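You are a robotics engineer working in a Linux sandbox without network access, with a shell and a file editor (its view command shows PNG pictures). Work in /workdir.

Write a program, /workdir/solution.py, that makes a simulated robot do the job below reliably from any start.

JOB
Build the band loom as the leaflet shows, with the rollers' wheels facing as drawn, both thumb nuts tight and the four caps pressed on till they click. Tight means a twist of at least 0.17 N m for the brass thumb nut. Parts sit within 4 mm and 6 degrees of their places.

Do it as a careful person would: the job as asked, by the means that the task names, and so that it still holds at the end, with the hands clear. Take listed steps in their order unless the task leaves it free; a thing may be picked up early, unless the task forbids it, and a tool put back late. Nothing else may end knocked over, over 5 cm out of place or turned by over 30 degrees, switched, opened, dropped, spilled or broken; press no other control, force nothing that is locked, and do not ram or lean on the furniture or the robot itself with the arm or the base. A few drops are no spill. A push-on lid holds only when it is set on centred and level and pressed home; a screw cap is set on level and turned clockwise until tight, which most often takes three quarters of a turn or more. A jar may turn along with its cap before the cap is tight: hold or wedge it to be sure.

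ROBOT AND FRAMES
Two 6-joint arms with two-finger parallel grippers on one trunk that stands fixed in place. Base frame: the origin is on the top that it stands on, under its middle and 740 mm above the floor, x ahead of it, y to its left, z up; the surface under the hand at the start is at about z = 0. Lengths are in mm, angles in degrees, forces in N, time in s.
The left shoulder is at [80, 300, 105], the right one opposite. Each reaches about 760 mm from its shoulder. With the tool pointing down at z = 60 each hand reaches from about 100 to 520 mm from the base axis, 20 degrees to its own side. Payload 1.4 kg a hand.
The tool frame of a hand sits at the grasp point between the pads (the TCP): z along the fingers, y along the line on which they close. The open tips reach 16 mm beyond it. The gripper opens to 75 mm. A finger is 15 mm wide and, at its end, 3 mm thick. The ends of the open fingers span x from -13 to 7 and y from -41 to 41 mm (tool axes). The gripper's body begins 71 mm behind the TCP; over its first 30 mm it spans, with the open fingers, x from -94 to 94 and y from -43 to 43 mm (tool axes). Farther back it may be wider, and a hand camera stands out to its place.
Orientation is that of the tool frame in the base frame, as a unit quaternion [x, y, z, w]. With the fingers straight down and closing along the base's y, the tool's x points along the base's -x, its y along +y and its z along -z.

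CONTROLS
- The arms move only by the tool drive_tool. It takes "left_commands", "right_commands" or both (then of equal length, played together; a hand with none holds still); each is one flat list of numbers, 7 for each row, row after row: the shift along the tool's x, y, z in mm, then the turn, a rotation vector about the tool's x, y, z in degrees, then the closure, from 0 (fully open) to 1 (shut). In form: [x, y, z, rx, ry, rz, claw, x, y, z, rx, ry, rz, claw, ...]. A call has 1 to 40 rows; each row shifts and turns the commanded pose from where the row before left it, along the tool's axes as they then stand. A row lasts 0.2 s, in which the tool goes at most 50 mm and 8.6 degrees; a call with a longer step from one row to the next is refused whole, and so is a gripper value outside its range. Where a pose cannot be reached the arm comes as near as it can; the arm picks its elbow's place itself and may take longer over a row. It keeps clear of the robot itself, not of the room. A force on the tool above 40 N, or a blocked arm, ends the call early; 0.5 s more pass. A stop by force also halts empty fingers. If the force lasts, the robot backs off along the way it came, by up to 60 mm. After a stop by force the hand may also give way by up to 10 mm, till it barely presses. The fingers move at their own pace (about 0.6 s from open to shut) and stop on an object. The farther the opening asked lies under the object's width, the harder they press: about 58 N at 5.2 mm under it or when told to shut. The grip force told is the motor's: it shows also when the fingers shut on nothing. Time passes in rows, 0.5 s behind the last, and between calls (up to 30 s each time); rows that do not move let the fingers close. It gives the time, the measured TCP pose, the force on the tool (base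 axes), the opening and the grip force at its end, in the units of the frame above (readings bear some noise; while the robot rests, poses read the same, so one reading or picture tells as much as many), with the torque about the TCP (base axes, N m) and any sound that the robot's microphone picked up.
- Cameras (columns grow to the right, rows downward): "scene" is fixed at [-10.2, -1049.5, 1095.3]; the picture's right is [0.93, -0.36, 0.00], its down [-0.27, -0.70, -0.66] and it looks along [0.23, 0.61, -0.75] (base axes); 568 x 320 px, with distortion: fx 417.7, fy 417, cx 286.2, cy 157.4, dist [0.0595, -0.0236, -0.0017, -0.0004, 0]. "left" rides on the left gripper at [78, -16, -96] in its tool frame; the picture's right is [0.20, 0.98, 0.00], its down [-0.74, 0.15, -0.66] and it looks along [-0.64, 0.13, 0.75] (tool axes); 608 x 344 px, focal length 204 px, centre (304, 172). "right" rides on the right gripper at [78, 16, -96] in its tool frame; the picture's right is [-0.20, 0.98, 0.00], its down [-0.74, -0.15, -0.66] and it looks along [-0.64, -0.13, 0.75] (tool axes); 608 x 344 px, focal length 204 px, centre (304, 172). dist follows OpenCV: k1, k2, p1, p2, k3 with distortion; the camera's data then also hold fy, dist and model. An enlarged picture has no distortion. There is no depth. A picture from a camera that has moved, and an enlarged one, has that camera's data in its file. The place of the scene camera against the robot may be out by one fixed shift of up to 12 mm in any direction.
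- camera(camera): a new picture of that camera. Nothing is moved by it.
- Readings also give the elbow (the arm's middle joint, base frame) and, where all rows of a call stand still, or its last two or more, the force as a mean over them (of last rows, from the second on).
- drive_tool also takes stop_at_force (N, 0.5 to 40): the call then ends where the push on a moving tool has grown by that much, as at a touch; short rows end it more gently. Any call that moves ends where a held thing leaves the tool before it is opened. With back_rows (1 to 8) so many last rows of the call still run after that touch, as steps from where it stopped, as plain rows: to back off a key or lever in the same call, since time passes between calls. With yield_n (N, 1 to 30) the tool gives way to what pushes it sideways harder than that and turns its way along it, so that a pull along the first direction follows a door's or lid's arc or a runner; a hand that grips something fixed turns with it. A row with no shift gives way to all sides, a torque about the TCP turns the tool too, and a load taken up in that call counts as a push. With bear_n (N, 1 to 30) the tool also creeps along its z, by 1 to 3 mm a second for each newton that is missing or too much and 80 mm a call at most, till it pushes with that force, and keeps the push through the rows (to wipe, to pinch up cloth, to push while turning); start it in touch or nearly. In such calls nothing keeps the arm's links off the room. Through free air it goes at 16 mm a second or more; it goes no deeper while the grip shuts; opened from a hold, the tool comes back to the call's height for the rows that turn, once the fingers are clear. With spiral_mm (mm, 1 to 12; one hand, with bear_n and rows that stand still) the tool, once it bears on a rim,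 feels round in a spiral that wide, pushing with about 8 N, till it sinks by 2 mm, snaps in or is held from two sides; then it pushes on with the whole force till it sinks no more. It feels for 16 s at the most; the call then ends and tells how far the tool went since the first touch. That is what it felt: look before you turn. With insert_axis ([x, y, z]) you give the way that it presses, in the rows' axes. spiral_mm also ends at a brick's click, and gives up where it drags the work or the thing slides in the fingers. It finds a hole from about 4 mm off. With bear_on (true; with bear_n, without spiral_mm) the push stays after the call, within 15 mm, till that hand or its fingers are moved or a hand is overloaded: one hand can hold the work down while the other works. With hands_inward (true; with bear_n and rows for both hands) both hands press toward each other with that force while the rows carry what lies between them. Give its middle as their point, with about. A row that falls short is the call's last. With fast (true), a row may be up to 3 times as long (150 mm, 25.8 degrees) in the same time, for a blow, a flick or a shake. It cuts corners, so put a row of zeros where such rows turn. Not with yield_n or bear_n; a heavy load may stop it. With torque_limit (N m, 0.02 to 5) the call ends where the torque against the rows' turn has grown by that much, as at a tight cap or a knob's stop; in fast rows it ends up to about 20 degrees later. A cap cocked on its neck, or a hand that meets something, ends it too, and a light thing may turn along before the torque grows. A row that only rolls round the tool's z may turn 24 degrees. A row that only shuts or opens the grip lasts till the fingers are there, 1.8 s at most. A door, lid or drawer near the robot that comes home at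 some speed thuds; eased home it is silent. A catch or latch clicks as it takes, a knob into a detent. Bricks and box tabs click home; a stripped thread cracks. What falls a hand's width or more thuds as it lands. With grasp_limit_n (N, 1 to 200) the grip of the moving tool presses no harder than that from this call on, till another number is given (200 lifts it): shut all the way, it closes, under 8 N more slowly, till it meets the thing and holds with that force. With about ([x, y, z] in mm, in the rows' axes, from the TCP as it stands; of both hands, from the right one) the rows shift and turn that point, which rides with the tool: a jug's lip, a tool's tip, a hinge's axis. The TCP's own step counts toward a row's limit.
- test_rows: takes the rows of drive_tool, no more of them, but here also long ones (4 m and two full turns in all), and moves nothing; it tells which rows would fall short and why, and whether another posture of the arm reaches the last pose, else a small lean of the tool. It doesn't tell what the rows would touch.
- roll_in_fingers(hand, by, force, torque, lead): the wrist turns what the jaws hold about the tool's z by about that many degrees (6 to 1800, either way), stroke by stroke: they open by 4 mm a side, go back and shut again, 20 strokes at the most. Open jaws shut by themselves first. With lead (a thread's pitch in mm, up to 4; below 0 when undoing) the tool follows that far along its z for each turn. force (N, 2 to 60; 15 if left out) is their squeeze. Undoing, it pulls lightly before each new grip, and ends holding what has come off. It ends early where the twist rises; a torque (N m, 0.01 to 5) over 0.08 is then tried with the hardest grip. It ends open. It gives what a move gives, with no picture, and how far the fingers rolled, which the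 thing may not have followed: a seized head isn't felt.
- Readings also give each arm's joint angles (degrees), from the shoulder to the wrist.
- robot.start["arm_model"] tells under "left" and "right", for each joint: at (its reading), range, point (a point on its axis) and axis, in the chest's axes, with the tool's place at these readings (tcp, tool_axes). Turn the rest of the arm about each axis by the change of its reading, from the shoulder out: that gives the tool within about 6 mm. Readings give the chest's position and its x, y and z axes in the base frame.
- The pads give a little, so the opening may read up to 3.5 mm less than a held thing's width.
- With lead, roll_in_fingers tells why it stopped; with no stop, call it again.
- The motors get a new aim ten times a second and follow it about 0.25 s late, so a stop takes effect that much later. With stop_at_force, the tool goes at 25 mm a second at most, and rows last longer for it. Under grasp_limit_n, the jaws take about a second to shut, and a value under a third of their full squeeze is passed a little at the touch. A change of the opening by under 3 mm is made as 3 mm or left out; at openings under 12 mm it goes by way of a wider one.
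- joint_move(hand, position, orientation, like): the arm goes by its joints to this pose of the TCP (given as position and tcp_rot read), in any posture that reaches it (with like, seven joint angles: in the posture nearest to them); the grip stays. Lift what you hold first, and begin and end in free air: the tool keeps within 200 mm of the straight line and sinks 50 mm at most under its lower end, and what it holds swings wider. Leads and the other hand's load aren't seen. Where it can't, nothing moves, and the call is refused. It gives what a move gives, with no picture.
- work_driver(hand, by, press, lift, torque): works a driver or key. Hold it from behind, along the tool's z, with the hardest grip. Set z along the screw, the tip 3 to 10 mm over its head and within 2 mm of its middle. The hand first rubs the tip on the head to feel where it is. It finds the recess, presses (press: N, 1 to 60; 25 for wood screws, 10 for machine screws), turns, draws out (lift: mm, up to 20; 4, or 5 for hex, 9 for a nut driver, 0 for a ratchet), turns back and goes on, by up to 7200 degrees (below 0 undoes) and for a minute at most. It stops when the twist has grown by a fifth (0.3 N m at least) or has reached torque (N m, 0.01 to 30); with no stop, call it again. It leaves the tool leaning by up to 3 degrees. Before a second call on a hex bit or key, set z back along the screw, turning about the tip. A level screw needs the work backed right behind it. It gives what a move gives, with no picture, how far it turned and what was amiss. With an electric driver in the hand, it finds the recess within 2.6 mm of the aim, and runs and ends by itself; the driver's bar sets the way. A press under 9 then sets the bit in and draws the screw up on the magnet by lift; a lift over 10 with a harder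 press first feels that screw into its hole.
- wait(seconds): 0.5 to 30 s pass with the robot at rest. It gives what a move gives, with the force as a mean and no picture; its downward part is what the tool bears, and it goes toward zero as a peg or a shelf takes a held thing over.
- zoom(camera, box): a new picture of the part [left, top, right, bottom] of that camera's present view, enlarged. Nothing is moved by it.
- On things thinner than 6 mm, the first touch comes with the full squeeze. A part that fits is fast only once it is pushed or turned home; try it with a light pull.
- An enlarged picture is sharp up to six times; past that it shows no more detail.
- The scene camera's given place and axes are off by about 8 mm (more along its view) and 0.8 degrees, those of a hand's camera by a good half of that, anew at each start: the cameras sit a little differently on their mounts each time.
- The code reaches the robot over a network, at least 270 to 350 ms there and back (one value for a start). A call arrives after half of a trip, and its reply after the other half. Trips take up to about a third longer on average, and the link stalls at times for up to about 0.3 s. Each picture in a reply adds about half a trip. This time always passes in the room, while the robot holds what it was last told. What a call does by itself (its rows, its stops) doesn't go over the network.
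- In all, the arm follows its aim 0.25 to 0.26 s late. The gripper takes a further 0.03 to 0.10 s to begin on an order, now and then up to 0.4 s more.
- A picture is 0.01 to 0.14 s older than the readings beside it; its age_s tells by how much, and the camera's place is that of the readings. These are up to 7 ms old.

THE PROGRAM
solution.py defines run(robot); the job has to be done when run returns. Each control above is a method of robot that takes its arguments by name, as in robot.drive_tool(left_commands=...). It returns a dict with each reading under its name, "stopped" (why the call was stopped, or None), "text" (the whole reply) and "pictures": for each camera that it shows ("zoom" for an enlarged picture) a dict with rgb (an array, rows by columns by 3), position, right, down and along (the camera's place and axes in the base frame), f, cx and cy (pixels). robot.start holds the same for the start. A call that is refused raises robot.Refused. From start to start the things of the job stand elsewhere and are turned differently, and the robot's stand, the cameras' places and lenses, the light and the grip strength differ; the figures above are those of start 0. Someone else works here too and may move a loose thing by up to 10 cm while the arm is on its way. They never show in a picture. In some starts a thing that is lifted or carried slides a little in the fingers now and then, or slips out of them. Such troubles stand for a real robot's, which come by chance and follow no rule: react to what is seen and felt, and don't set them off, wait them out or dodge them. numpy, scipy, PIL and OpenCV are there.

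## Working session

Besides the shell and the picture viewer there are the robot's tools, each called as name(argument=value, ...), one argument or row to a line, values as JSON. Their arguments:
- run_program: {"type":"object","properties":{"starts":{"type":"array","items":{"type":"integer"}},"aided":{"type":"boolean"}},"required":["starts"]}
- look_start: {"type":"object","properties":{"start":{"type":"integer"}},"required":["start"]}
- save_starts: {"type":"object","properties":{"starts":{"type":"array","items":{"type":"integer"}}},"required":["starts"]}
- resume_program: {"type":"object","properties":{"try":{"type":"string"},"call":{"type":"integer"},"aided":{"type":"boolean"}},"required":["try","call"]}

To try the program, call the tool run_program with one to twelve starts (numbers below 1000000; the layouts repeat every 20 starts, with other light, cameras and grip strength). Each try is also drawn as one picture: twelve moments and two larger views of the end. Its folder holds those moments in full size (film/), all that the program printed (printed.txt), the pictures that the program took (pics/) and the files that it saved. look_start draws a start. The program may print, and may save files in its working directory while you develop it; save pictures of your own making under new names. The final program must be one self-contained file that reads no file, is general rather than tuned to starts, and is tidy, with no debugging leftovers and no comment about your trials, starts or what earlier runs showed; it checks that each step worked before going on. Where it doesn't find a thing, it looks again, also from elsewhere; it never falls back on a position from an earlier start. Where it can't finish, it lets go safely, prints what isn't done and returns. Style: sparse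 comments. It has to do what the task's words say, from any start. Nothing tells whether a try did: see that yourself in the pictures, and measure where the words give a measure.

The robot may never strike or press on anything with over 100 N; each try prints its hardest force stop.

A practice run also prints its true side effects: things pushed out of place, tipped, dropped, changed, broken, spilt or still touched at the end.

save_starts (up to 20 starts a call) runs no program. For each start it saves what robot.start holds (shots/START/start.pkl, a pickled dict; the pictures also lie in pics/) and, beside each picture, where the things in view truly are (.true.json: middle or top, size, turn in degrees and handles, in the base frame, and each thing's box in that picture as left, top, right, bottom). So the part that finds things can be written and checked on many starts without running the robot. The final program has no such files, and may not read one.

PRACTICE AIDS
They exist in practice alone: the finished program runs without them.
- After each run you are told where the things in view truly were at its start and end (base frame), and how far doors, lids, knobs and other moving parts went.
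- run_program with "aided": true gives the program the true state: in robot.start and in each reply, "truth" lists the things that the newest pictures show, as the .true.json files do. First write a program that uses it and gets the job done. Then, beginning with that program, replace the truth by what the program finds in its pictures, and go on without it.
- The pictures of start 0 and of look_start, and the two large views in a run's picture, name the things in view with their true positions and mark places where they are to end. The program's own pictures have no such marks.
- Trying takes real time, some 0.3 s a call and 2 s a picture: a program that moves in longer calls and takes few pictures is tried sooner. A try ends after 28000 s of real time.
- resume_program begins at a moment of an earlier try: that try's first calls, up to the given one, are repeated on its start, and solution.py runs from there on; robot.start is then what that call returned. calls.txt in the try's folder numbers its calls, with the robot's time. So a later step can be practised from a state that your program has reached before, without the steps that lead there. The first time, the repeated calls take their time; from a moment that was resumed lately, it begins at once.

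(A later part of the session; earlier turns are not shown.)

```bash
cd /workdir && cat src/d_arm.py
```

```text
class Trouble(Exception):
    """A step did not work; the job looks again and tries anew."""


class Stopped(Trouble):
    """The robot ended a move early."""


class Refusal(Trouble):
    """The robot did not take a call."""


class BaseMoved(Trouble):
    """The loom's base is not where it was last seen."""


class View:
    """Pictures from one place of a hand's camera, the most enlarged first."""

    def __init__(self, hand, pictures):
        self.hand, self.pictures, self.q, self.way = hand, pictures, hand.q, hand.way
        self.gripper = gripper_shape(round(hand.opening))

    @property
    def camera(self):
        return self.hand.arm.tool(self.q, self.way) @ self.hand.mount

    def outline(self, picture, solids, T):
        """The pixels that these solids cover, at the pose T in the camera's frame."""
        mask = np.zeros(picture.size[::-1], np.uint8)
        for _, corners in solids:
            P = apply(T, corners)
            if (P[:, 2] > 5).sum() > 2:
                pixels = np.clip(picture.project(P[P[:, 2] > 5]), -1e4, 1e4)
                cv2.fillConvexPoly(mask, cv2.convexHull(np.rint(pixels * 8).astype(np.int32)), 1, shift=3)
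        return mask

    def blind(self, picture):
        """The pixels that the gripper covers, and the picture's rim."""
        mask = self.outline(picture, self.gripper.solids, inv(self.hand.mount))
        mask[:2] = mask[-2:] = mask[:, :2] = mask[:, -2:] = 1
        return cv2.dilate(mask, np.ones((1 + 2 * int(picture.f / 90),) * 2)) > 0

    def toned(self, picture, tone):
        """The pixels whose redness, blueness and brightness lie within these bounds."""
        rgb = cv2.GaussianBlur(picture.rgb, (0, 0), 0.7) / self.hand.white + 0.02
        values = np.log(np.dstack([rgb[..., ::2] / rgb[..., 1:2], rgb.max(2)]))
        return cv2.inRange(values, *np.transpose(tone).astype(float)) > 0

    def hidden(self, things=()):
        """A test for points in the camera's frame that the fingers or these things cover."""
        mount, camera = self.hand.mount, self.camera
        covers = [(self.gripper, mount, 1.5)] + [(shape, inv(T) @ camera, 1.5) for shape, T in things]
        return lambda P: np.any([shape.hides(T[:3, 3], apply(T, P), grow) for shape, T, grow in covers], axis=0)


class Hand:
    """One arm. It keeps track of the commanded joint angles and leads them by the joints' friction."""
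    FRICTION = np.array([0.22, 0.55, 0.55, 0.28, 0.44, 0.37])
    STIFFNESS = np.array([1400, 1400, 1400, 220, 250, 200])  # N mm for a degree

    def __init__(self, robot, name):
        start = robot.start
        self.robot, self.name, self.side = robot, name, 1 if name == "left" else -1
        self.chain = Chain(start["arm_model"][name], np.array(start["chest position"]))
        self.arm = Kinematics(self.chain)
        self.q, self.way = np.delete(start[name + "_joint angles"], 2), np.zeros(6)
        self.clicked = False
        self.read(start)
        self.cmd, self.synced, self.claw = self.q, False, 0.0
        self.load = self.hold = self.in_tool = None
        self.mount = self.told_mount = inv(self.chain.fk(self.q)) @ camera_pose(start["pictures"][name])
        self.white = np.ones(3)

    @property
    def tool(self):
        return self.arm.tool(self.q, self.way)

    def pass_through(self, q):
        self.way, self.q = np.clip(self.way + (q - self.q) / 0.15, -1, 1), q

    def read(self, reply):
        told = np.delete(reply[self.name + "_joint angles"], 2)
        q = self.chain.ik(pose(reply[self.name + "_position"], self.chain.fk(told)[:3, :3]))
        self.pass_through(told if q is None or abs(q - told).max() > 1 else q)
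        self.opening = reply[self.name + "_opening"]
        self.force, self.torque = (np.array(reply[self.name + k]) for k in ("_wrist_force", "_ft_torque"))

    def call(self, control, **arguments):
        """Calls the robot and listens for a cap's click."""
        try:
            reply = getattr(self.robot, control)(**arguments)
        except self.robot.Refused as refusal:
            raise Refusal(str(refusal)) from None
        self.clicked |= bool(re.search(r"heard:.*(snap|click)", reply["text"]))
        return reply

    def sync(self):
        """Sets the robot's command, which creeps away over many rows, to the one kept here."""
        T = self.chain.fk(self.cmd)
        with contextlib.suppress(Refusal):
            self.read(self.call("joint_move", hand=self.name, position=T[:3, 3].tolist(), like=np.insert(self.cmd, 2, 0).tolist(),
                                orientation=Rotation.from_matrix(T[:3, :3]).as_quat().tolist()))
            self.synced = True

    def steps(self, commands):
        """The robot's rows for these commanded joint angles."""
        poses, claw = [self.chain.fk(q) for q in (self.cmd, *commands)], float(np.clip(self.claw, 0, 1))
        return {self.name + "_commands": [v for A, B in zip(poses, poses[1:]) for v in (*untwist(inv(A) @ B).round(4).tolist(), claw)]}

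    def folded(self, q):
        """Whether the hand comes so near its own shoulder that it may meet the arm."""
        return q[2] > 126 + 0.6 * max(0, 65 - q[3])

    def reaches(self, path):
        """Asks the robot, where there is doubt, whether the arm stays clear of itself along this path."""
        count = max(2, 30 // len(path))
        rows = [q + (0, 0, 1.2, 0, 0, 0) for a, b in zip(path, path[1:]) for q in np.linspace(a, b, count + 1)[1:]]
        if not any(self.folded(q) for q in (path[0], *rows)):
            return True
        text = self.call("test_rows", **self.steps([*np.linspace(self.cmd, path[0], 9)[1:], *rows]))["text"]
        short = re.search(r"fall short: row ([\d, ]+)", text)
        return not short or max(map(int, re.findall(r"\d+", short[1]))) <= 8 + (norm(path[0] - self.q) < 1)

    def send(self, commands, **options):
        """Plays commanded joint angles, one set a row."""
        for first in range(0, len(commands), 40):
            batch, lag = commands[first:first + 40], self.q
            reply = self.call("drive_tool", **self.steps(batch), **options)
            for q in batch[:-1] if not reply["stopped"] else ():
                lag = np.clip(lag, q - self.FRICTION, q + self.FRICTION)
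                self.pass_through(lag)
            self.read(reply)
            self.cmd = batch[-1]
            if reply["stopped"] or "out of reach" in reply["text"]:
                self.cmd, self.synced = self.q, "now the measured one" in reply["text"]
                raise Stopped(reply["stopped"] or "out of reach")

    def rows(self, path, step, turn=7.0):
        """Joint angles along a path, no more than step mm and turn degrees apart."""
        rows = []
        for a, b in zip(path, path[1:]):
            poses = [self.chain.fk(a + (b - a) * t) for t in np.linspace(0, 1, 5)]
            far, angle = 4 * np.max([gap(A, B) for A, B in zip(poses, poses[1:])], axis=0)
            count = int(np.ceil(max(far / step, angle / turn, abs(b - a).max() / (1.3 * turn), 0.01)))
            rows += [a + (b - a) * (k + 1) / count for k in range(count)]
        return rows

    def led(self, rows):
        """The commands that make the joints follow these rows in spite of their friction."""
        commands, last, lead = [], self.q, np.clip(self.cmd - self.q, -self.FRICTION, self.FRICTION)
        for q in rows:
            moving = abs(q - last) > 0.04
            lead, last = np.where(moving, np.sign(q - last) * self.FRICTION, lead), np.where(moving, q, last)
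            commands.append(last + lead)
        return commands

    def bearing(self, q):
        """How far the command must lie beyond each joint for a push of one newton straight down."""
        return -np.degrees(self.chain.fk(q)[2, :3] @ self.chain.jacobian(q)[:3]) / self.STIFFNESS

    def follow(self, path, step=36.0, opening=None, turn=6.0, push=0, **options):
        if not self.synced:
            self.sync()
        commands = [q + push * self.bearing(q) if push else q for q in self.led(self.rows([self.q, *path], step, turn))]
        if opening is not None:
            self.claw = 1 - opening / 75
        self.send(self.rows([self.cmd, commands[0]], 46, 8.3) + commands[1:], **options)

    def leaning(self, T):
        """T, leant outward about the TCP as far as the stop of the wrist and the arm's length ask."""
        across = np.cross(T[:3, 3] - self.chain.foot, Z)
        for _ in range(8):
            q = self.arm.angles(T)
            lean = 3 if q is None or q[2] < 26 else 0.6 * (q[3] - 86)
            if lean < 0.18:
                break
            T = pose(T[:3, 3], rot(across / norm(across), lean) @ T[:3, :3])
        return T

    def angles(self, T):
        T = self.leaning(T)
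        q = self.arm.angles(T, self.way)
        if self.chain.margin(q) < -3:
            raise Trouble("out of reach")
        return self.arm.angles(T, np.clip(self.way + (q - self.q) / 0.15, -1, 1))

    def line(self, T, step=12.0, **options):
        """Moves the true tool straight to T."""
        start = self.tool
        count = int(np.ceil(max(gap(start, T)[0] / min(step, 20), gap(start, T)[1] / 5, 0.01)))
        self.follow([self.angles(blend(start, T, (k + 1) / count)) for k in range(count)], step * 1.3, **options)

    def lead_to(self, goal):
        """How far the commands must lie beyond these angles to bring the resting joints there."""
        error, lag = goal - self.q, self.cmd - self.q
        seen = np.clip(abs(lag), 0.6 * self.FRICTION, 2.2 * self.FRICTION)
        lead = np.sign(error) * np.where(lag * error > 0, seen, np.minimum(seen, self.FRICTION))
        return np.where(abs(error) > 0.025, lead, 0.8 * lag - error)

    def settle(self, T, mm=0.6, degrees=0.4, tries=4):
        """Corrects the free tool till it rests at T."""
        for _ in range(tries):
            far, angle = gap(self.tool, T)
            if far < mm and angle < degrees:
                return True
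            goal = self.angles(T)
            wrist = np.r_[0, 0, 0, (abs(goal - self.q) < degrees / 3)[3:]].astype(bool)
            goal = np.where(wrist, self.q, goal)
            J = self.chain.jacobian(goal)[:3, :3]
            goal[:3] += np.linalg.solve(J, (inv(self.arm.tool(goal, self.way)) @ T)[:3, 3] * wrist.any())
            q = goal + self.lead_to(goal)
            self.send(self.rows([self.cmd, q], 12) + [q])
        return gap(self.tool, T)[0] < mm

    def relax(self):
        """Takes the push off whatever the tool bears on."""
        if self.synced:
            self.send(self.rows([self.cmd, self.q], 6) + [self.q])
        else:
            self.sync()

    def set_opening(self, opening):
        self.claw = 1 - opening / 75
        self.send([self.cmd])

    def holds(self, width):
        return -4 < self.opening - width < 2.5

    def slide(self):
        """How far the held part could slide down and still be held."""
        top = apply(self.tool @ self.in_tool, self.load.kind.shape.corners())[:, 2].max()
        return np.clip(top - self.tool[2, 3] + 4, 0, 40) * (self.load.kind in (POST, COMB, PACK))

    def frame(self, points):
        """The box of the camera's picture round these points, if that is worth enlarging."""
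        P = apply(inv(self.tool @ self.mount), points)
        pixels = P[:, :2] / np.maximum(P[:, 2:], 10) * FOCAL + PICTURE / 2
        low, high = np.clip(pixels.min(0), 0, PICTURE), np.clip(pixels.max(0), 0, PICTURE)
        size = PICTURE * np.clip(((high - low + 16) / PICTURE).max(), 0.2, 1)
        corner = np.clip((low + high - size) / 2, 0, PICTURE - size)
        return [int(v) for v in (*corner, *(corner + size))] if size[0] < 0.8 * PICTURE[0] else None

    def look(self, points=None):
        """Takes the whole picture and an enlarged one round these points; anew if the hand moved in between."""
        box = None if points is None else self.frame(points)
        for _ in range(3):
            data = [self.call("zoom", camera=self.name, box=box)["pictures"]["zoom"]] if box else []
            data.append(self.call("camera", camera=self.name)["pictures"][self.name])
            if gap(camera_pose(data[0]), camera_pose(data[-1]))[0] < 0.5:
                break
        q = self.chain.ik(camera_pose(data[-1]) @ inv(self.told_mount))
        if q is not None and abs(q - self.q).max() < 5:
            self.pass_through(q)
        return View(self, [Picture(d) for d in data])

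    def fit_mount(self):
        """Finds how the camera truly sits, from the outline of the open fingers."""
        view = self.look(apply(self.tool, block((6,), (-55, 55), (15, -40))))
        spread = adjoint(self.told_mount) @ np.diag([2.5, 2.7, 5, 0.3, 0.3, 0.3])
        fit = Fit(view.pictures, finger_edges(self.opening), inv(self.told_mount), spread)
        if fit.score > 0.6:
            self.mount = inv(fit.pose)
        return fit.score > 0.6


class Obstacles:
    """Convex solids in the world, and the clearance that an arm has from them."""

    def __init__(self, things):
        planes, boxes = [], []
        for shape, T in things:
            for faces, corners in shape.solids:
                normal, corners = faces[:, :3] @ T[:3, :3].T, apply(T, corners)
                planes.append(np.c_[normal, faces[:, 3] - normal @ T[:3, 3]])
                boxes.append((corners.min(0), corners.max(0)))
        self.planes, self.boxes = planes, np.array(boxes)

    def distance(self, points, limit=25.0, table=True):
        least = min(limit, points[:, 2].min()) if table else limit
        near = (self.boxes[:, 0] < points.max(0) + limit) & (self.boxes[:, 1] > points.min(0) - limit)
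        for k in np.flatnonzero(near.all(1)):
            outside = np.maximum(self.boxes[k, 0] - points, points - self.boxes[k, 1]).max(1)
            close = outside < least
            if close.any():
                faces = (points[close] @ self.planes[k][:, :3].T + self.planes[k][:, 3]).max(1)
                least = min(least, np.maximum(faces, outside[close]).min())
        return least

    def clearance(self, hand, q, points):
        """points ride with the tool; the forearm and wrist are added as a row of balls."""
        joints, T = hand.chain.frames(q + hand.arm.zero)
        joints = apply(hand.arm.foot, joints)
        balls = np.r_[np.linspace(joints[2], joints[3], 5), joints[4:5]]
        return min(self.distance(apply(hand.arm.foot @ T @ hand.arm.seat, points)), self.distance(balls, 70) - 45)

    def along(self, hand, path, points, wanted, give_up):
        """By how much a path falls short of the wanted clearance, which narrows toward tight ends."""
        rows = [path[0]] + hand.rows(path, 14, 4)
        ends = [self.clearance(hand, q, points) - 1.5 for q in (path[0], path[-1])]
        worst = 0.0
        for k in sorted(range(len(rows)), key=lambda k: k % 4):
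            need = min(wanted, ends[0] + 2 * k, ends[1] + 2 * (len(rows) - 1 - k))
            room = self.clearance(hand, rows[k], points)
            worst = max(worst, need - room if room > min(3, *ends) else wanted)
            if worst >= give_up:
                break
        return worst

    def route(self, hand, start, goal, points, wanted=16.0):
        """A joint path that lifts the hand, and swerves, as far as needed."""
        best = (np.inf, None)
        for path in itertools.islice(detours(hand, start, goal), 400):
            short = self.along(hand, path, points, wanted, min(best[0], wanted))
            if short < min(best[0], wanted) and not hand.reaches(path):
                continue
            if short <= 0:
                return path
            best = min(best, (short, path), key=lambda v: v[0])
        if best[0] > wanted - 6:
            raise Trouble("no free way")
        return best[1]


def detours(hand, start, goal):
    """Joint paths from start to goal, the plainest first."""
    random, back = np.random.default_rng(0), np.eye(6)[1]
    for a, b in sorted(itertools.product((0, 6, 13, 22, 34), repeat=2), key=lambda ab: sum(ab) + 0.1 * max(ab)):
        yield [start] + [start - a * back] * (a > 0) + [goal - b * back] * (b > 0) + [goal]
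    lifted = [[hand.arm.angles(hand.leaning(shifted(hand.arm.tool(q), h * Z))) for h in (10, 40, 80)] for q in (start, goal)]
    while True:
        a, b = (poses[random.integers(3)] for poses in lifted)
        a, b = (end if hand.chain.margin(q) < 1 else q for q, end in ((a, start), (b, goal)))
        via = a + (b - a) * random.beta(0.6, 0.6, 6) + random.normal((0, -8, 0, -8, 0, 0), (8, 12, 12, 15, 8, 20))
        if hand.chain.margin(via) > 3:
            yield [start, a, via, b, goal]
```

```bash
cd /workdir && cat src/e_find.py && cat src/c_parts.py && cat dev/t32.py && cat dev/why.py && cat dev/rt.py
```

```text
class Kind:
    """A sort of thing: its shape, its colour, which of its solids bear that, and how it may rest."""

    def __init__(self, name, shape, tone, rests=(), painted=slice(None), twins=(), plain=1.0):
        self.name, self.shape, self.tone, self.plain = name, shape, tone, plain
        self.painted, self.twins = shape.solids[painted], [np.eye(4)] + [pose(R=R) for R in twins]
        self.yaws = np.arange(0, 360, 12) if len(twins) > 3 and not rests else np.arange(0, 180, 90 if len(twins) > 3 else 12)
        self.mark = np.concatenate([corners for _, corners in self.painted]).mean(0)
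        self.rests = [pose(-Z * (shape.corners() @ R[2]).min(), R) for R in (np.eye(3), *rests)]


HALF_TURNS = [rot(axis, 180) for axis in (Z, X, Y)]
ROUND = {name: [rot(axis, a) for a in range(15, 360, 15)] for name, axis in (("y", Y), ("z", Z))}
BLUE, WOOD = ((-0.55, -0.08), (0.03, 0.5), (-1.6, 0.2)), ((0.09, 0.34), (-0.62, -0.19), (-1.1, 0.6))
BASE = base_shape()
RACK = Kind("rack", tray_shape(170), BLUE, painted=slice(1))
BOARD = Kind("board", tray_shape(160), BLUE, painted=slice(1))
BAR = Kind("bar", bar_shape(), ((0.11, 0.38), (-0.33, 0.0), (-1.5, -0.25)), [rot(Y, 90)], twins=HALF_TURNS)
NUT = Kind("nut", nut_shape(), ((0.06, 0.4), (-2.5, -0.62), (-1.3, 0.7)), [rot(X, 180)], twins=ROUND["z"])
POST = Kind("post", post_shape(), WOOD, [rot(X, 90)], twins=HALF_TURNS[:1], plain=0.0)
GREEN = Kind("green roller", roller_shape(False), ((-1.5, -0.28), (-1.1, -0.2), (-2, 0.5)), (), slice(1), ROUND["y"])
RED = Kind("red roller", roller_shape(True), ((0.55, 2.5), (-0.45, 0.3), (-1.5, 0.7)), (), slice(1), ROUND["y"], 0.5)
CAP = Kind("cap", cap_shape(), ((-0.2, 0.2), (-0.4, 0.2), (-5, -0.65)),
           [rot(X, 90), rot(X, 180), rot(Y, 90)], twins=HALF_TURNS[:1])
COMB = Kind("comb", comb_shape(), ((-0.1, 0.11), (-0.22, 0.08), (-0.6, 1)), [rot(Y, 90)], twins=HALF_TURNS[:1], plain=0.0)
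PACK = Kind("card pack", pack_shape(), ((0.3, 0.8), (-1.4, -0.42), (-1, 0.7)), [rot(X, 90)], twins=HALF_TURNS[:1])


def colour_match(view, kind, T, covers=()):
    """How well the kind's colour fills its outline at T (camera frame) and stops there; and the share in sight."""
    picture = view.pictures[0]
    toned, free = view.toned(picture, kind.tone), ~view.blind(picture)
    eye, mark = view.camera[:3, 3], apply(view.camera @ T, kind.mark)
    for shape, place in covers:
        nearer = [(planes, corners) for planes, corners in shape.solids if apply(place, corners)[:, 2].max() > mark[2]
                  and norm(apply(place, corners.mean(0)) - eye) < norm(mark - eye)]
        free &= view.outline(picture, nearer, inv(view.camera) @ place) == 0
    inside = view.outline(picture, kind.painted, T)
    size = int(np.clip(2.0 * picture.f / max(T[2, 3], 50), 1, 8))
    core = cv2.erode(inside, np.ones((size + 1,) * 2)) > 0
    ring = cv2.dilate(inside, np.ones((6 * size + 1,) * 2)) > cv2.dilate(inside, np.ones((2 * size + 1,) * 2))
    if (core & free).sum() < 12 or not (ring & free).any():
        return 0.0, 0.0
    whole = cv2.contourArea(cv2.convexHull(picture.project(apply(T, np.concatenate([c for _, c in kind.painted]))).astype("f")))
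    return toned[core & free].mean() - kind.plain * toned[ring & free].mean(), min(1, (free & (inside > 0)).sum() / whole)


def resting_spread(T, shift, turn, lift=2.0, tip=1.0):
    """How far off the pose of a thing that lies on something level may be."""
    return adjoint(pose(R=T[:3, :3].T)) @ np.diag([shift, shift, lift, tip, tip, turn])


def spots(view, kind, height):
    """Places at this height where the picture shows a patch of the kind's colour and about its size."""
    picture, camera = view.pictures[-1], view.camera
    mask = (view.toned(picture, kind.tone) & ~view.blind(picture)).astype(np.uint8)
    mask = cv2.morphologyEx(cv2.morphologyEx(mask, cv2.MORPH_CLOSE, np.ones((3, 3))), cv2.MORPH_OPEN, np.ones((2, 2)))
    _, _, stats, middles = cv2.connectedComponentsWithStats(mask)
    sizes = np.sort(np.ptp(np.concatenate([corners for _, corners in kind.painted]), axis=0))
    for area, ray in zip(stats[1:, 4], picture.rays(middles[1:]) @ camera[:3, :3].T if len(stats) > 1 else ()):
        if ray[2] < -0.4 * norm(ray):
            depth = (height - camera[2, 3]) / ray[2]
            area *= (depth / picture.f) ** 2 / norm(ray)
            if 0.35 * sizes[0] * sizes[2] < area < 2.6 * sizes[1] * sizes[2] and depth * norm(ray) < 520:
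                yield camera[:3, 3] + depth * ray


def match(view, kind, rest, place, reach, covers, yaws):
    """The best fit of a thing that rests so, with its mark near this place: (score, pose)."""
    picture, camera, best = view.pictures[-1], view.camera, (0.0, None)
    centred = shifted(rest, -apply(rest, kind.mark) * (1, 1, 0))
    slack = 2 if reach < 30 else 3
    step = slack * norm(place - camera[:3, 3]) / picture.f
    places = grid(place[0] + np.array([-reach, reach]), place[1] + np.array([-reach, reach]), step, place[2])
    for _, spot, yaw in peaks(picture.sweep(camera, kind.shape, centred, places, yaws, slack, view.blind(picture)), 2 * step, 2):
        T = flat(*spot, yaw) @ centred
        fit = Fit(view.pictures, kind.shape, inv(camera) @ T, resting_spread(T, step, 0.5 * (yaws[1] - yaws[0])), view.hidden(covers))
        colour, share = colour_match(view, kind, fit.pose, covers)
        best = max(best, (fit.score * colour * min(1, share / 0.7), camera @ fit.pose), key=lambda v: v[0])
    return best


def colour_votes(views, tone, points):
    """For each point, how many views show it with this colour, and how many show it at all."""
    yes, all_ = np.zeros(len(points)), np.zeros(len(points))
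    for view in views:
        picture, P = view.pictures[-1], apply(inv(view.camera), points)
        u, v = np.clip(np.rint(picture.project(P)), 0, picture.size - 1).astype(int).T
        seen = ~view.blind(picture)[v, u] & (P[:, 2] > 30) & (view.camera[2, 3] - points[:, 2] > 0.4 * norm(P))
        yes += seen & view.toned(picture, tone)[v, u]
        all_ += seen
    return yes, all_


def find_trays(views):
    """The poses, up to a half turn, of the two largest blue rectangles of a tray's size."""
    xs, ys = np.arange(0, 750, 4.0), np.arange(-800, 650, 4.0)
    cells = block(xs, ys, (TRAY_FLOOR,))
    yes, all_ = colour_votes(views, BLUE, cells)
    blue = (np.minimum(3 * yes, all_) / (all_ + 0.2) - 0.15 * (all_ > 0)).reshape(len(xs), -1).astype("f")
    patch, found = grid((-180, 180), (-180, 180), 4), []
    for yaw in range(0, 180, 2):
        edge = (abs(patch @ rot(Z, yaw))[:, :2] - (78.5, 141)).max(1)
        kernel = np.where(edge < 0, 1 + 2 * (edge > -12), -3 * (edge < 16)).reshape(91, 91) / (edge < 0).sum()
        score = cv2.filter2D(blue, -1, kernel, borderType=cv2.BORDER_CONSTANT)
        top = np.flatnonzero((score == cv2.dilate(score, np.ones((31, 31)))) & (score > 0.3))
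        found += [(score.flat[k], cells[k] * (1, 1, 0), yaw) for k in top]
    log("trays", [(round(float(s), 2), p[:2], y) for s, p, y in peaks(found, 150, 3)])
    return [flat(*place, yaw) for _, place, yaw in peaks(found, 150, 2)]


def fit_in_views(views, shape, T, shift, turn):
    """Corrects the place of a large thing that stands on the table: (score, pose)."""
    steps, weights = [], []
    for view in views:
        fit = Fit(view.pictures, shape, inv(view.camera) @ T, resting_spread(T, shift, turn, 2, 0.5), view.hidden())
        if fit.count > 80 and norm(fit.pose[:3, 3]) < 450:
            steps.append((*untwist(inv(T) @ view.camera @ fit.pose)[[0, 1, 5]], fit.score))
            weights.append(fit.count * fit.score ** 6)
    if not sum(weights):
        return 0.0, T
    x, y, yaw, score = np.average(steps, 0, weights)
    return score, T @ flat(x, y, 0, yaw)
ALONG_X, ALONG_Y = np.array([Y, Z, X]).T, np.array([X, Z, -Y]).T
DECK, BLOCK, STUD_TIP = 24.0, 64.0, 85.5
POST_SLOTS = [(x, y) for x in (-135, 135) for y in (46, -46)]
STUDS = [(-66, 34), (-66, -34)]
CARD_SLOT, COMB_SLOT = (8, 0), (74, 0)
TRAY_FLOOR = 8.0
RACK_POSTS = [(x, y) for y in (-104, -39) for x in (41, -41)]


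def block(x, y, z):
    return np.array(list(itertools.product(x, y, z)), float)


def base_shape():
    shape = Shape(4.0, 0.1).box(344.3, 132.2, 0, DECK).box(22, 100, DECK, BLOCK, (-66, 0))
    for at in POST_SLOTS:
        shape.opening(rectangle(50.7, 12.7) + at, DECK)
    for at in STUDS:
        shape.rod(2.9, BLOCK, STUD_TIP, at=at, rims=(False, True), bevel=0.6)
    return shape.opening(rectangle(59, 12.8) + CARD_SLOT, DECK).opening(rectangle(8.6, 90.6) + COMB_SLOT, DECK)


def tray_shape(width):
    x, y = width / 2, 145
    shape = Shape(6.0).prism(rectangle(2 * x, 2 * y), 0, 14, convex=False).opening(rectangle(2 * x - 8, 2 * y - 8), 14)
    shape.solid(block((4 - x, x - 4), (4 - y, y - 4), (0, TRAY_FLOOR)))
    for s in (1, -1):
        shape.solid(block((s * x - 4 * s, s * x), (-y, y), (0, 14))).solid(block((-x, x), (s * y - 4 * s, s * y), (0, 14)))
    return shape


def rails_shape():
    shape = Shape()
    for x, y, dx, dy in ((0, -104, 71, 12), (0, -39, 71, 12), (-35, 61, 36, 12), (49, 71, 10, 50)):
        shape.solid(block((x - dx, x + dx), (y - dy, y + dy), (0, 20)))
    return shape


def cradles_shape():
    shape = Shape()
    for x, y in itertools.product((-36, 36), (-97, -5)):
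        shape.solid(block((x - 12, x + 12), (y - 5, y + 5), (0, 31)))
    return shape


def mast_shape():
    """The robot's own trunk; only its foot has edges to look for."""
    shape = Shape(4.0).rod(50, 0, 42)
    for radius, high in ((54, 58), (38, 125), (24, 900)):
        shape.solid([(x, y, z) for x, y in circle(radius, 12) for z in (43, high)])
    return shape


def post_shape():
    half = np.array([(25, -46), (25, 6), (18, 45.5), (7.5, 45.5), (5.5, 43.5), (5.5, 9), (2.9, 6)])
    shape = Shape(2.5, 0.2).prism(np.r_[half, half[::-1] * (-1, 1)], -6, 6, ALONG_Y, convex=False)
    for s in (1, -1):
        shape.solid([(s * x, y, z) for x, z in [*half[:6], (5.5, -46)] for y in (-6, 6)])
    return shape.solid(block((-6.5, 6.5), (-6, 6), (-46, 6)))


def roller_shape(wound):
    """The origin is the middle of the drum; the wheel is on the -y side."""
    shape = Shape(2.5).rod(17.7, 53.5, 67, ALONG_Y, bevel=1.2).rod(13, -39.5, 39.5, ALONG_Y, bevel=1.0)
    shape.rod(5, 39.5, 53.5, ALONG_Y, rims=(False, False)).rod(5, -57, -39.5, ALONG_Y, rims=(True, False), bevel=0.4)
    return shape.rod(15.9, -31.7, 31.7, ALONG_Y) if wound else shape


def cap_shape():
    outline = [(11, -10), (11, 10), (-11, 10), (-11, -10), (-6.3, -10), (-6.3, -1), (6.3, -1), (6.3, -10)]
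    shape = Shape(1.5, 0.3).prism(np.array(outline), -16, 16, ALONG_X, convex=False)
    for y, z in (((6.3, 11), (-10, 10)), ((-11, -6.3), (-10, 10)), ((-11, 11), (-1, 10))):
        shape.solid(block((-16, 16), y, z))
    return shape


def nut_shape():
    shape = Shape(2.0).rod(12.4, -1.3, 6.5, bevel=0.4).rod(6.5, -6.5, -1.3, rims=(True, False))
    return shape.opening(circle(3.4, 12), 6.5)


def bar_shape():
    shape = Shape(2.5, 0.2).box(22, 100, -6, 6)
    for y, frame in itertools.product((-34, 34), (np.eye(3), DOWN)):
        shape.opening(circle(3.75, 12) + (0, y), 6, frame)
    return shape


def comb_shape():
    return Shape(2.5, 0.1).box(8, 90, -39, 39)


def pack_shape():
    corner = np.array([(29, 24.5), (27.7, 27.7), (24.5, 29)])
    return Shape(2.5, 0.1).prism(np.concatenate([corner @ rot(Z, -90 * k)[:2, :2] for k in range(4)]), -6, 6, ALONG_Y)


def finger_edges(opening):
    shape = Shape(2.0)
    outer = np.array([(5.3, 3.35, 12), (5.7, 7.4, -12), (5.7, 23.3, -50.2)]) + Y * opening / 2
    inner = np.array([(-6.8, -0.4, 13.4), (-56.5, 2.6, -41.4)]) + Y * opening / 2
    for side in (1, -1):
        for line, out in ((outer[:2], side), (outer[1:], side), (inner, -side)):
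            shape.line(*line * (1, side, 1), (0.6, 0, -0.8), (0.6, 0, -0.8), out * Y)
    return shape


# Sections through a finger: z, the least x and the thickness.
FINGER = np.array([(15, -6, 3), (-12, -30, 7.5), (-52, -66, 25), (-71, -84, 25)])


@functools.lru_cache(200)
def gripper_shape(opening):
    shape = Shape().solid(block((-94, 8), (-43, 43), (-101, -68)))
    for s, k in itertools.product((1, -1), range(3)):
        shape.solid([(x, s * (opening / 2 + y), z) for z, back, thick in FINGER[k:k + 2] for x in (back, 6.5)
                     for y in (0, thick)])
    return shape


@functools.lru_cache(200)
def gripper_points(opening):
    points = [block(np.linspace(-94, 10, 6), np.linspace(-45, 45, 5), (-71,)), block((-94, -44, 10), (-45, 0, 45), (-101,)),
              block((-94, -44, -6), (-38, 38), (-130, -160, -190)), block((72, 100), (-30, -10, 10, 30), (-92, -118)),
              block((15, 35, 55), (-14, 14), (-105,))]
    for z in (15, 8, 0, -10, -20, -31, -42, -54):
        back, thick = (np.interp(-z, -FINGER[:, 0], FINGER[:, k]) for k in (1, 2))
        ys = np.outer((1, -1), (opening / 2, opening / 2 + thick)).ravel()
        points.append(block(np.linspace(back, 7, 2 + int(-back / 9)), ys, (z,)))
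    return np.concatenate(points)
"""kinematic dry run of the whole job on recorded layouts: t32.py scenes... (N = cached scene, run/cN = checkpoint); SEED env perturbs the arms"""
exec(open('/workdir/dev/replay.py').read())
class FakeRobot:
    def __init__(s,st): s.start=pickle.load(open(f'/workdir/shots/{st}/start.pkl','rb'))
def scene(a):
    if '/' in a: return state(a)
    w=Builder(FakeRobot(int(a))); c=pickle.load(open(f'/workdir/view/scene{a}.pkl','rb')); K={k.name:k for k in STOCK}
    w.calibration=Calibration([h.arm for h in w.hands],BASES[int(a)]); w.rack,w.board=c['rack'],c['board']; w.parts=[Part(K[n],T) for n,T in c['parts']]; w.fence()
    for h in w.hands: h.q=np.array([-45,-18,98,72,90,0.])
    return w
BASES=pickle.load(open('/workdir/view/bases.pkl','rb'))
def travel(self,hand,q,opening=None):
    points=gripper_points(round(max(hand.opening,opening or 0)))
    if hand.load: c=apply(hand.in_tool,hand.load.kind.shape.corners()); points=np.r_[points,c,c-hand.slide()*hand.tool[2,:3]]
    try: p=self.obstacles(hand).route(hand,hand.q,q,points); self.s+='~'*(len(p)==5)
    except Trouble: self.s+='[NOWAY]'
    hand.q=q
Builder.travel=travel
Hand.reaches=lambda self,path: max(q[2] for q in path)<149
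def dry(w,tag):
    t0=time.time(); o=[]
    w.steps=leaflet()
    def pick(part,grip): w.latest=part; o.append('early%s%s'%(tuple(part.pose[:2,3].round().astype(int).tolist()),grip.hand.name[0]))
    def set_down(hand,T): w.latest.pose=T
    w.pick,w.set_down=pick,set_down
    for step in w.steps:
        if step is w.steps[3]: w.make_room()
        w.s=step.kind.name[:3]+':'; done=False
        for _ in range(4):
            for part in sorted([p for p in w.parts if p.kind is step.kind and p.goal is None],key=lambda p:(p is not step.part,apply(inv(w.base),p.pose[:3,3])[0])):
                pl=Planner(w,part,step); grip,T,final=pl.choose(pl.grips(part.pose))
                if grip: break
            else:
                w.s+='NONE'+str([tuple(p.pose[:2,3].round().astype(int).tolist()) for p in w.parts if p.kind is step.kind and p.goal is None]); break
            hand=grip.hand; step.part=part; w.s+='%s%d%s'%(hand.name[0].upper(),round(180-tilt_of(grip.pose)),'w' if grip.width!=HOLDS[step.kind][0][2] else '')
            try:
                w.park(w.hands[hand is w.left]); w.travel(hand,hand.angles(backed(part.pose@grip.approach,grip.stand_off)),75); w.s+="s"*grip.askew
                hand.q=hand.angles(part.pose@grip.approach); hand.load,hand.in_tool,hand.opening=part,inv(grip.pose),grip.width; hand.q=hand.angles(shifted(hand.tool,(40+hand.slide())*Z))
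                w.travel(hand,hand.angles(shifted(T@grip.pose,((step.entry if final else 5)+max(25,12+hand.slide()))*Z)))
                hand.q=hand.angles(backed(T@grip.pose,grip.stand_off))
            except Trouble as e: w.s+='[%s]'%e
            hand.load,hand.opening,part.pose=None,grip.opening,T
            if final: break
            w.s+='>'
        if step.kind is NUT: g,span,_=pl.turning_grip(w.hands); w.s+='(%s%d)'%(g.hand.name[0],span)
        part.goal=step.goal; o.append(w.s)
    print(tag,'%.0fs'%(time.time()-t0),' '.join(o),flush=True)
if __name__=='__main__':
  for a in sys.argv[1:]:
    w=scene(a)
    if os.environ.get('SEED'):
        r=np.random.default_rng([int(os.environ['SEED']),sum(map(ord,a))])
        for h in w.hands: h.arm.set(r.normal(size=30)*0.8)
    dry(w,a)
"""why.py run/cN kind : why grips fail for the first loose part of that kind"""
exec(open('/workdir/dev/t32.py').read().split("if __name__")[0])
import collections
w=scene(sys.argv[1]); step=[s for s in leaflet() if s.kind.name.startswith(sys.argv[2])][0]
for part in [p for p in w.parts if p.kind is step.kind and p.goal is None and (len(sys.argv)<4 or abs(p.pose[0,3]-float(sys.argv[3]))<2)]:
    print(part.pose[:3,3],yaw_of(part.pose),tilt_of(part.pose))
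    pl=Planner(w,part,step); T=part.pose; bottom=apply(T,part.kind.shape.corners())[:,2].min()
    for cost,G,width,askew in [v for k in (0,*SKEWS.get(part.kind,())) for v in tool_poses(part.kind,T,bottom,k)]:
        for hand in w.hands:
            g=Grip(hand,part.kind,G,width,askew); tool=T@g.approach; O=pl.obstacles[hand]; at=hand.arm.angles(tool); m=hand.chain.margin(at)
            if m<0: continue
            up=hand.chain.margin(hand.arm.angles(shifted(tool,24*Z))); bef=hand.arm.angles(hand.leaning(backed(tool,g.stand_off)))
            P=gripper_points(round(g.opening)); tips=P[:,2]>5
            print(' ',hand.name,width,'tilt %.0f'%(180-tilt_of(tool)),at.round(),'m %.0f %.0f %.0f'%(m,up,hand.chain.margin(bef)),'room %.1f %.1f %.1f'%(O.clearance(hand,at,P[~tips]),O.clearance(hand,at,P[tips]),O.clearance(hand,bef,gripper_points(75)) if bef is not None else -9),'%.1f'%pl.ease(g,T@g.approach@inv(G)),g.askew and pl.swings_free(g,T))
# runtime helpers for dev solutions
import sys,os,glob,pickle,time,types,copyreg; sys.path.insert(0,'/workdir/dev')
import devlog, numpy as np, cv2
np.set_printoptions(precision=2,suppress=True,linewidth=170)
def source(names=None):
    return '\n\n'.join(open(f).read() for f in sorted(glob.glob('/workdir/src/*.py')) if names is None or os.path.basename(f)[0] in names)
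_log=[None,0,None]
def log(*a,show=None):
    if _log[0] is None: _log[0]=open('log.txt','w')
    n=_log[2].n if _log[2] else 0
    if a[0]=='checkpoint' and len(a)>2: return checkpoint(a[1],'c%d'%n,steps=a[2])
    if a[0]=='TROUBLE': print(n,a[1])
    print(n,*[round(float(v),2) if isinstance(v,(float,np.floating)) else v for v in a],file=_log[0],flush=True)
    if show:
        view,fit=show; os.makedirs('fits',exist_ok=True); name='fits/%04d.jpg'%n
        if _log[1] is None or _log[1]==0 or _log[1][0] is not view: _log[1]=(view,[np.ascontiguousarray(p.rgb[:,:,::-1]).astype('u1') for p in view.pictures],0)
        for p,im in zip(view.pictures,_log[1][1]):
            e=fit.shape.seen_from(inv(fit.pose)[:3,3]); P=apply(fit.pose,e[:,0]); ok=P[:,2]>10
            if fit.hidden and len(P): ok&=~fit.hidden(P)
            for u,v in p.project(P[ok]):
                if abs(u)<1e4 and abs(v)<1e4: cv2.circle(im,(int(round(u*16)),int(round(v*16))),13,(255,0,0) if len(fit.shape.edges)>=len(BASE.edges) else (0,0,255),-1,cv2.LINE_AA,4)
        cv2.imwrite(name,np.hstack([cv2.resize(i,(608,344)) for i in _log[1][1]]),[1,92])
built=types.ModuleType('built'); sys.modules['built']=built; built.log=log
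exec(compile(source(),'built','exec'),built.__dict__)
globals().update({k:v for k,v in built.__dict__.items() if not k.startswith('__')})
def _kind(name): return {k.name:k for k in STOCK}[name]
_kind.__module__='built'; _kind.__qualname__='_kind'; built._kind=_kind
copyreg.pickle(Kind,lambda k:(_kind,(k.name,)))
def wrap_robot(robot,first=0):
    _log[2]=devlog.Logged(robot,first); return _log[2]
def checkpoint(job,name,**extra):
    r=job.left.robot; views=job.views; job.views=[]
    for h in job.hands: h.robot=None
    pickle.dump((r.n,job,extra),open(name+'.pkl','wb'))
    for h in job.hands: h.robot=r
    job.views=views
def restore(robot,path):
    n,job,extra=pickle.load(open('/workdir/runs/'+path+'.pkl','rb')); r=wrap_robot(robot,n)
    for h in job.hands: h.robot=r
    patch(job); job.steps=extra['steps']
    return r,job,extra
def off(hand,T): return untwist(inv(T@hand.in_tool)@hand.tool@hand.in_tool)
def spiral(hand,n=15,mm=3):
    try: hand.send([hand.cmd]*3,bear_n=n,spiral_mm=mm,insert_axis=(hand.tool[:3,:3].T@-Z).round(4).tolist())
    except Stopped as e: log('stopped',e)
    log('  text',[l for l in hand.text.split('\n') if not l.startswith(('left','right_','right j','chest'))])
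    hand.synced=False
def wiggle(hand,T,depth,radius,rows=16,per=8,yaw=0):
    cmds=[hand.arm.angles(shifted(T,np.r_[radius*min(1,(k+1)/4,(rows-1-k)/4)*circle(1,per)[k%per],-depth])@pose(R=rot(T[2,:3],yaw*np.sin(k*1.3)*(k<rows-2)))) for k in range(rows)]
    hand.send(hand.rows([hand.cmd,cmds[0]],12)+cmds[1:])

def go(robot): built.run(wrap_robot(robot))
def go_on(robot,path,trouble=False):
    robot,w,e=restore(robot,path)
    try:
        if trouble: w.step=[s for s in e['steps'] if not s.done][0]; w.recover(Trouble(''))
        w.build()
    except Trouble as t: print('Stopped',t)
    w.finish()

def patch(w):
    if not hasattr(w,'room'): w.room=np.zeros((0,3))
    if not hasattr(w,'latest'): w.latest=None
    for p in w.parts:
        if not hasattr(p,'tried'): p.tried=[]
    return w
```

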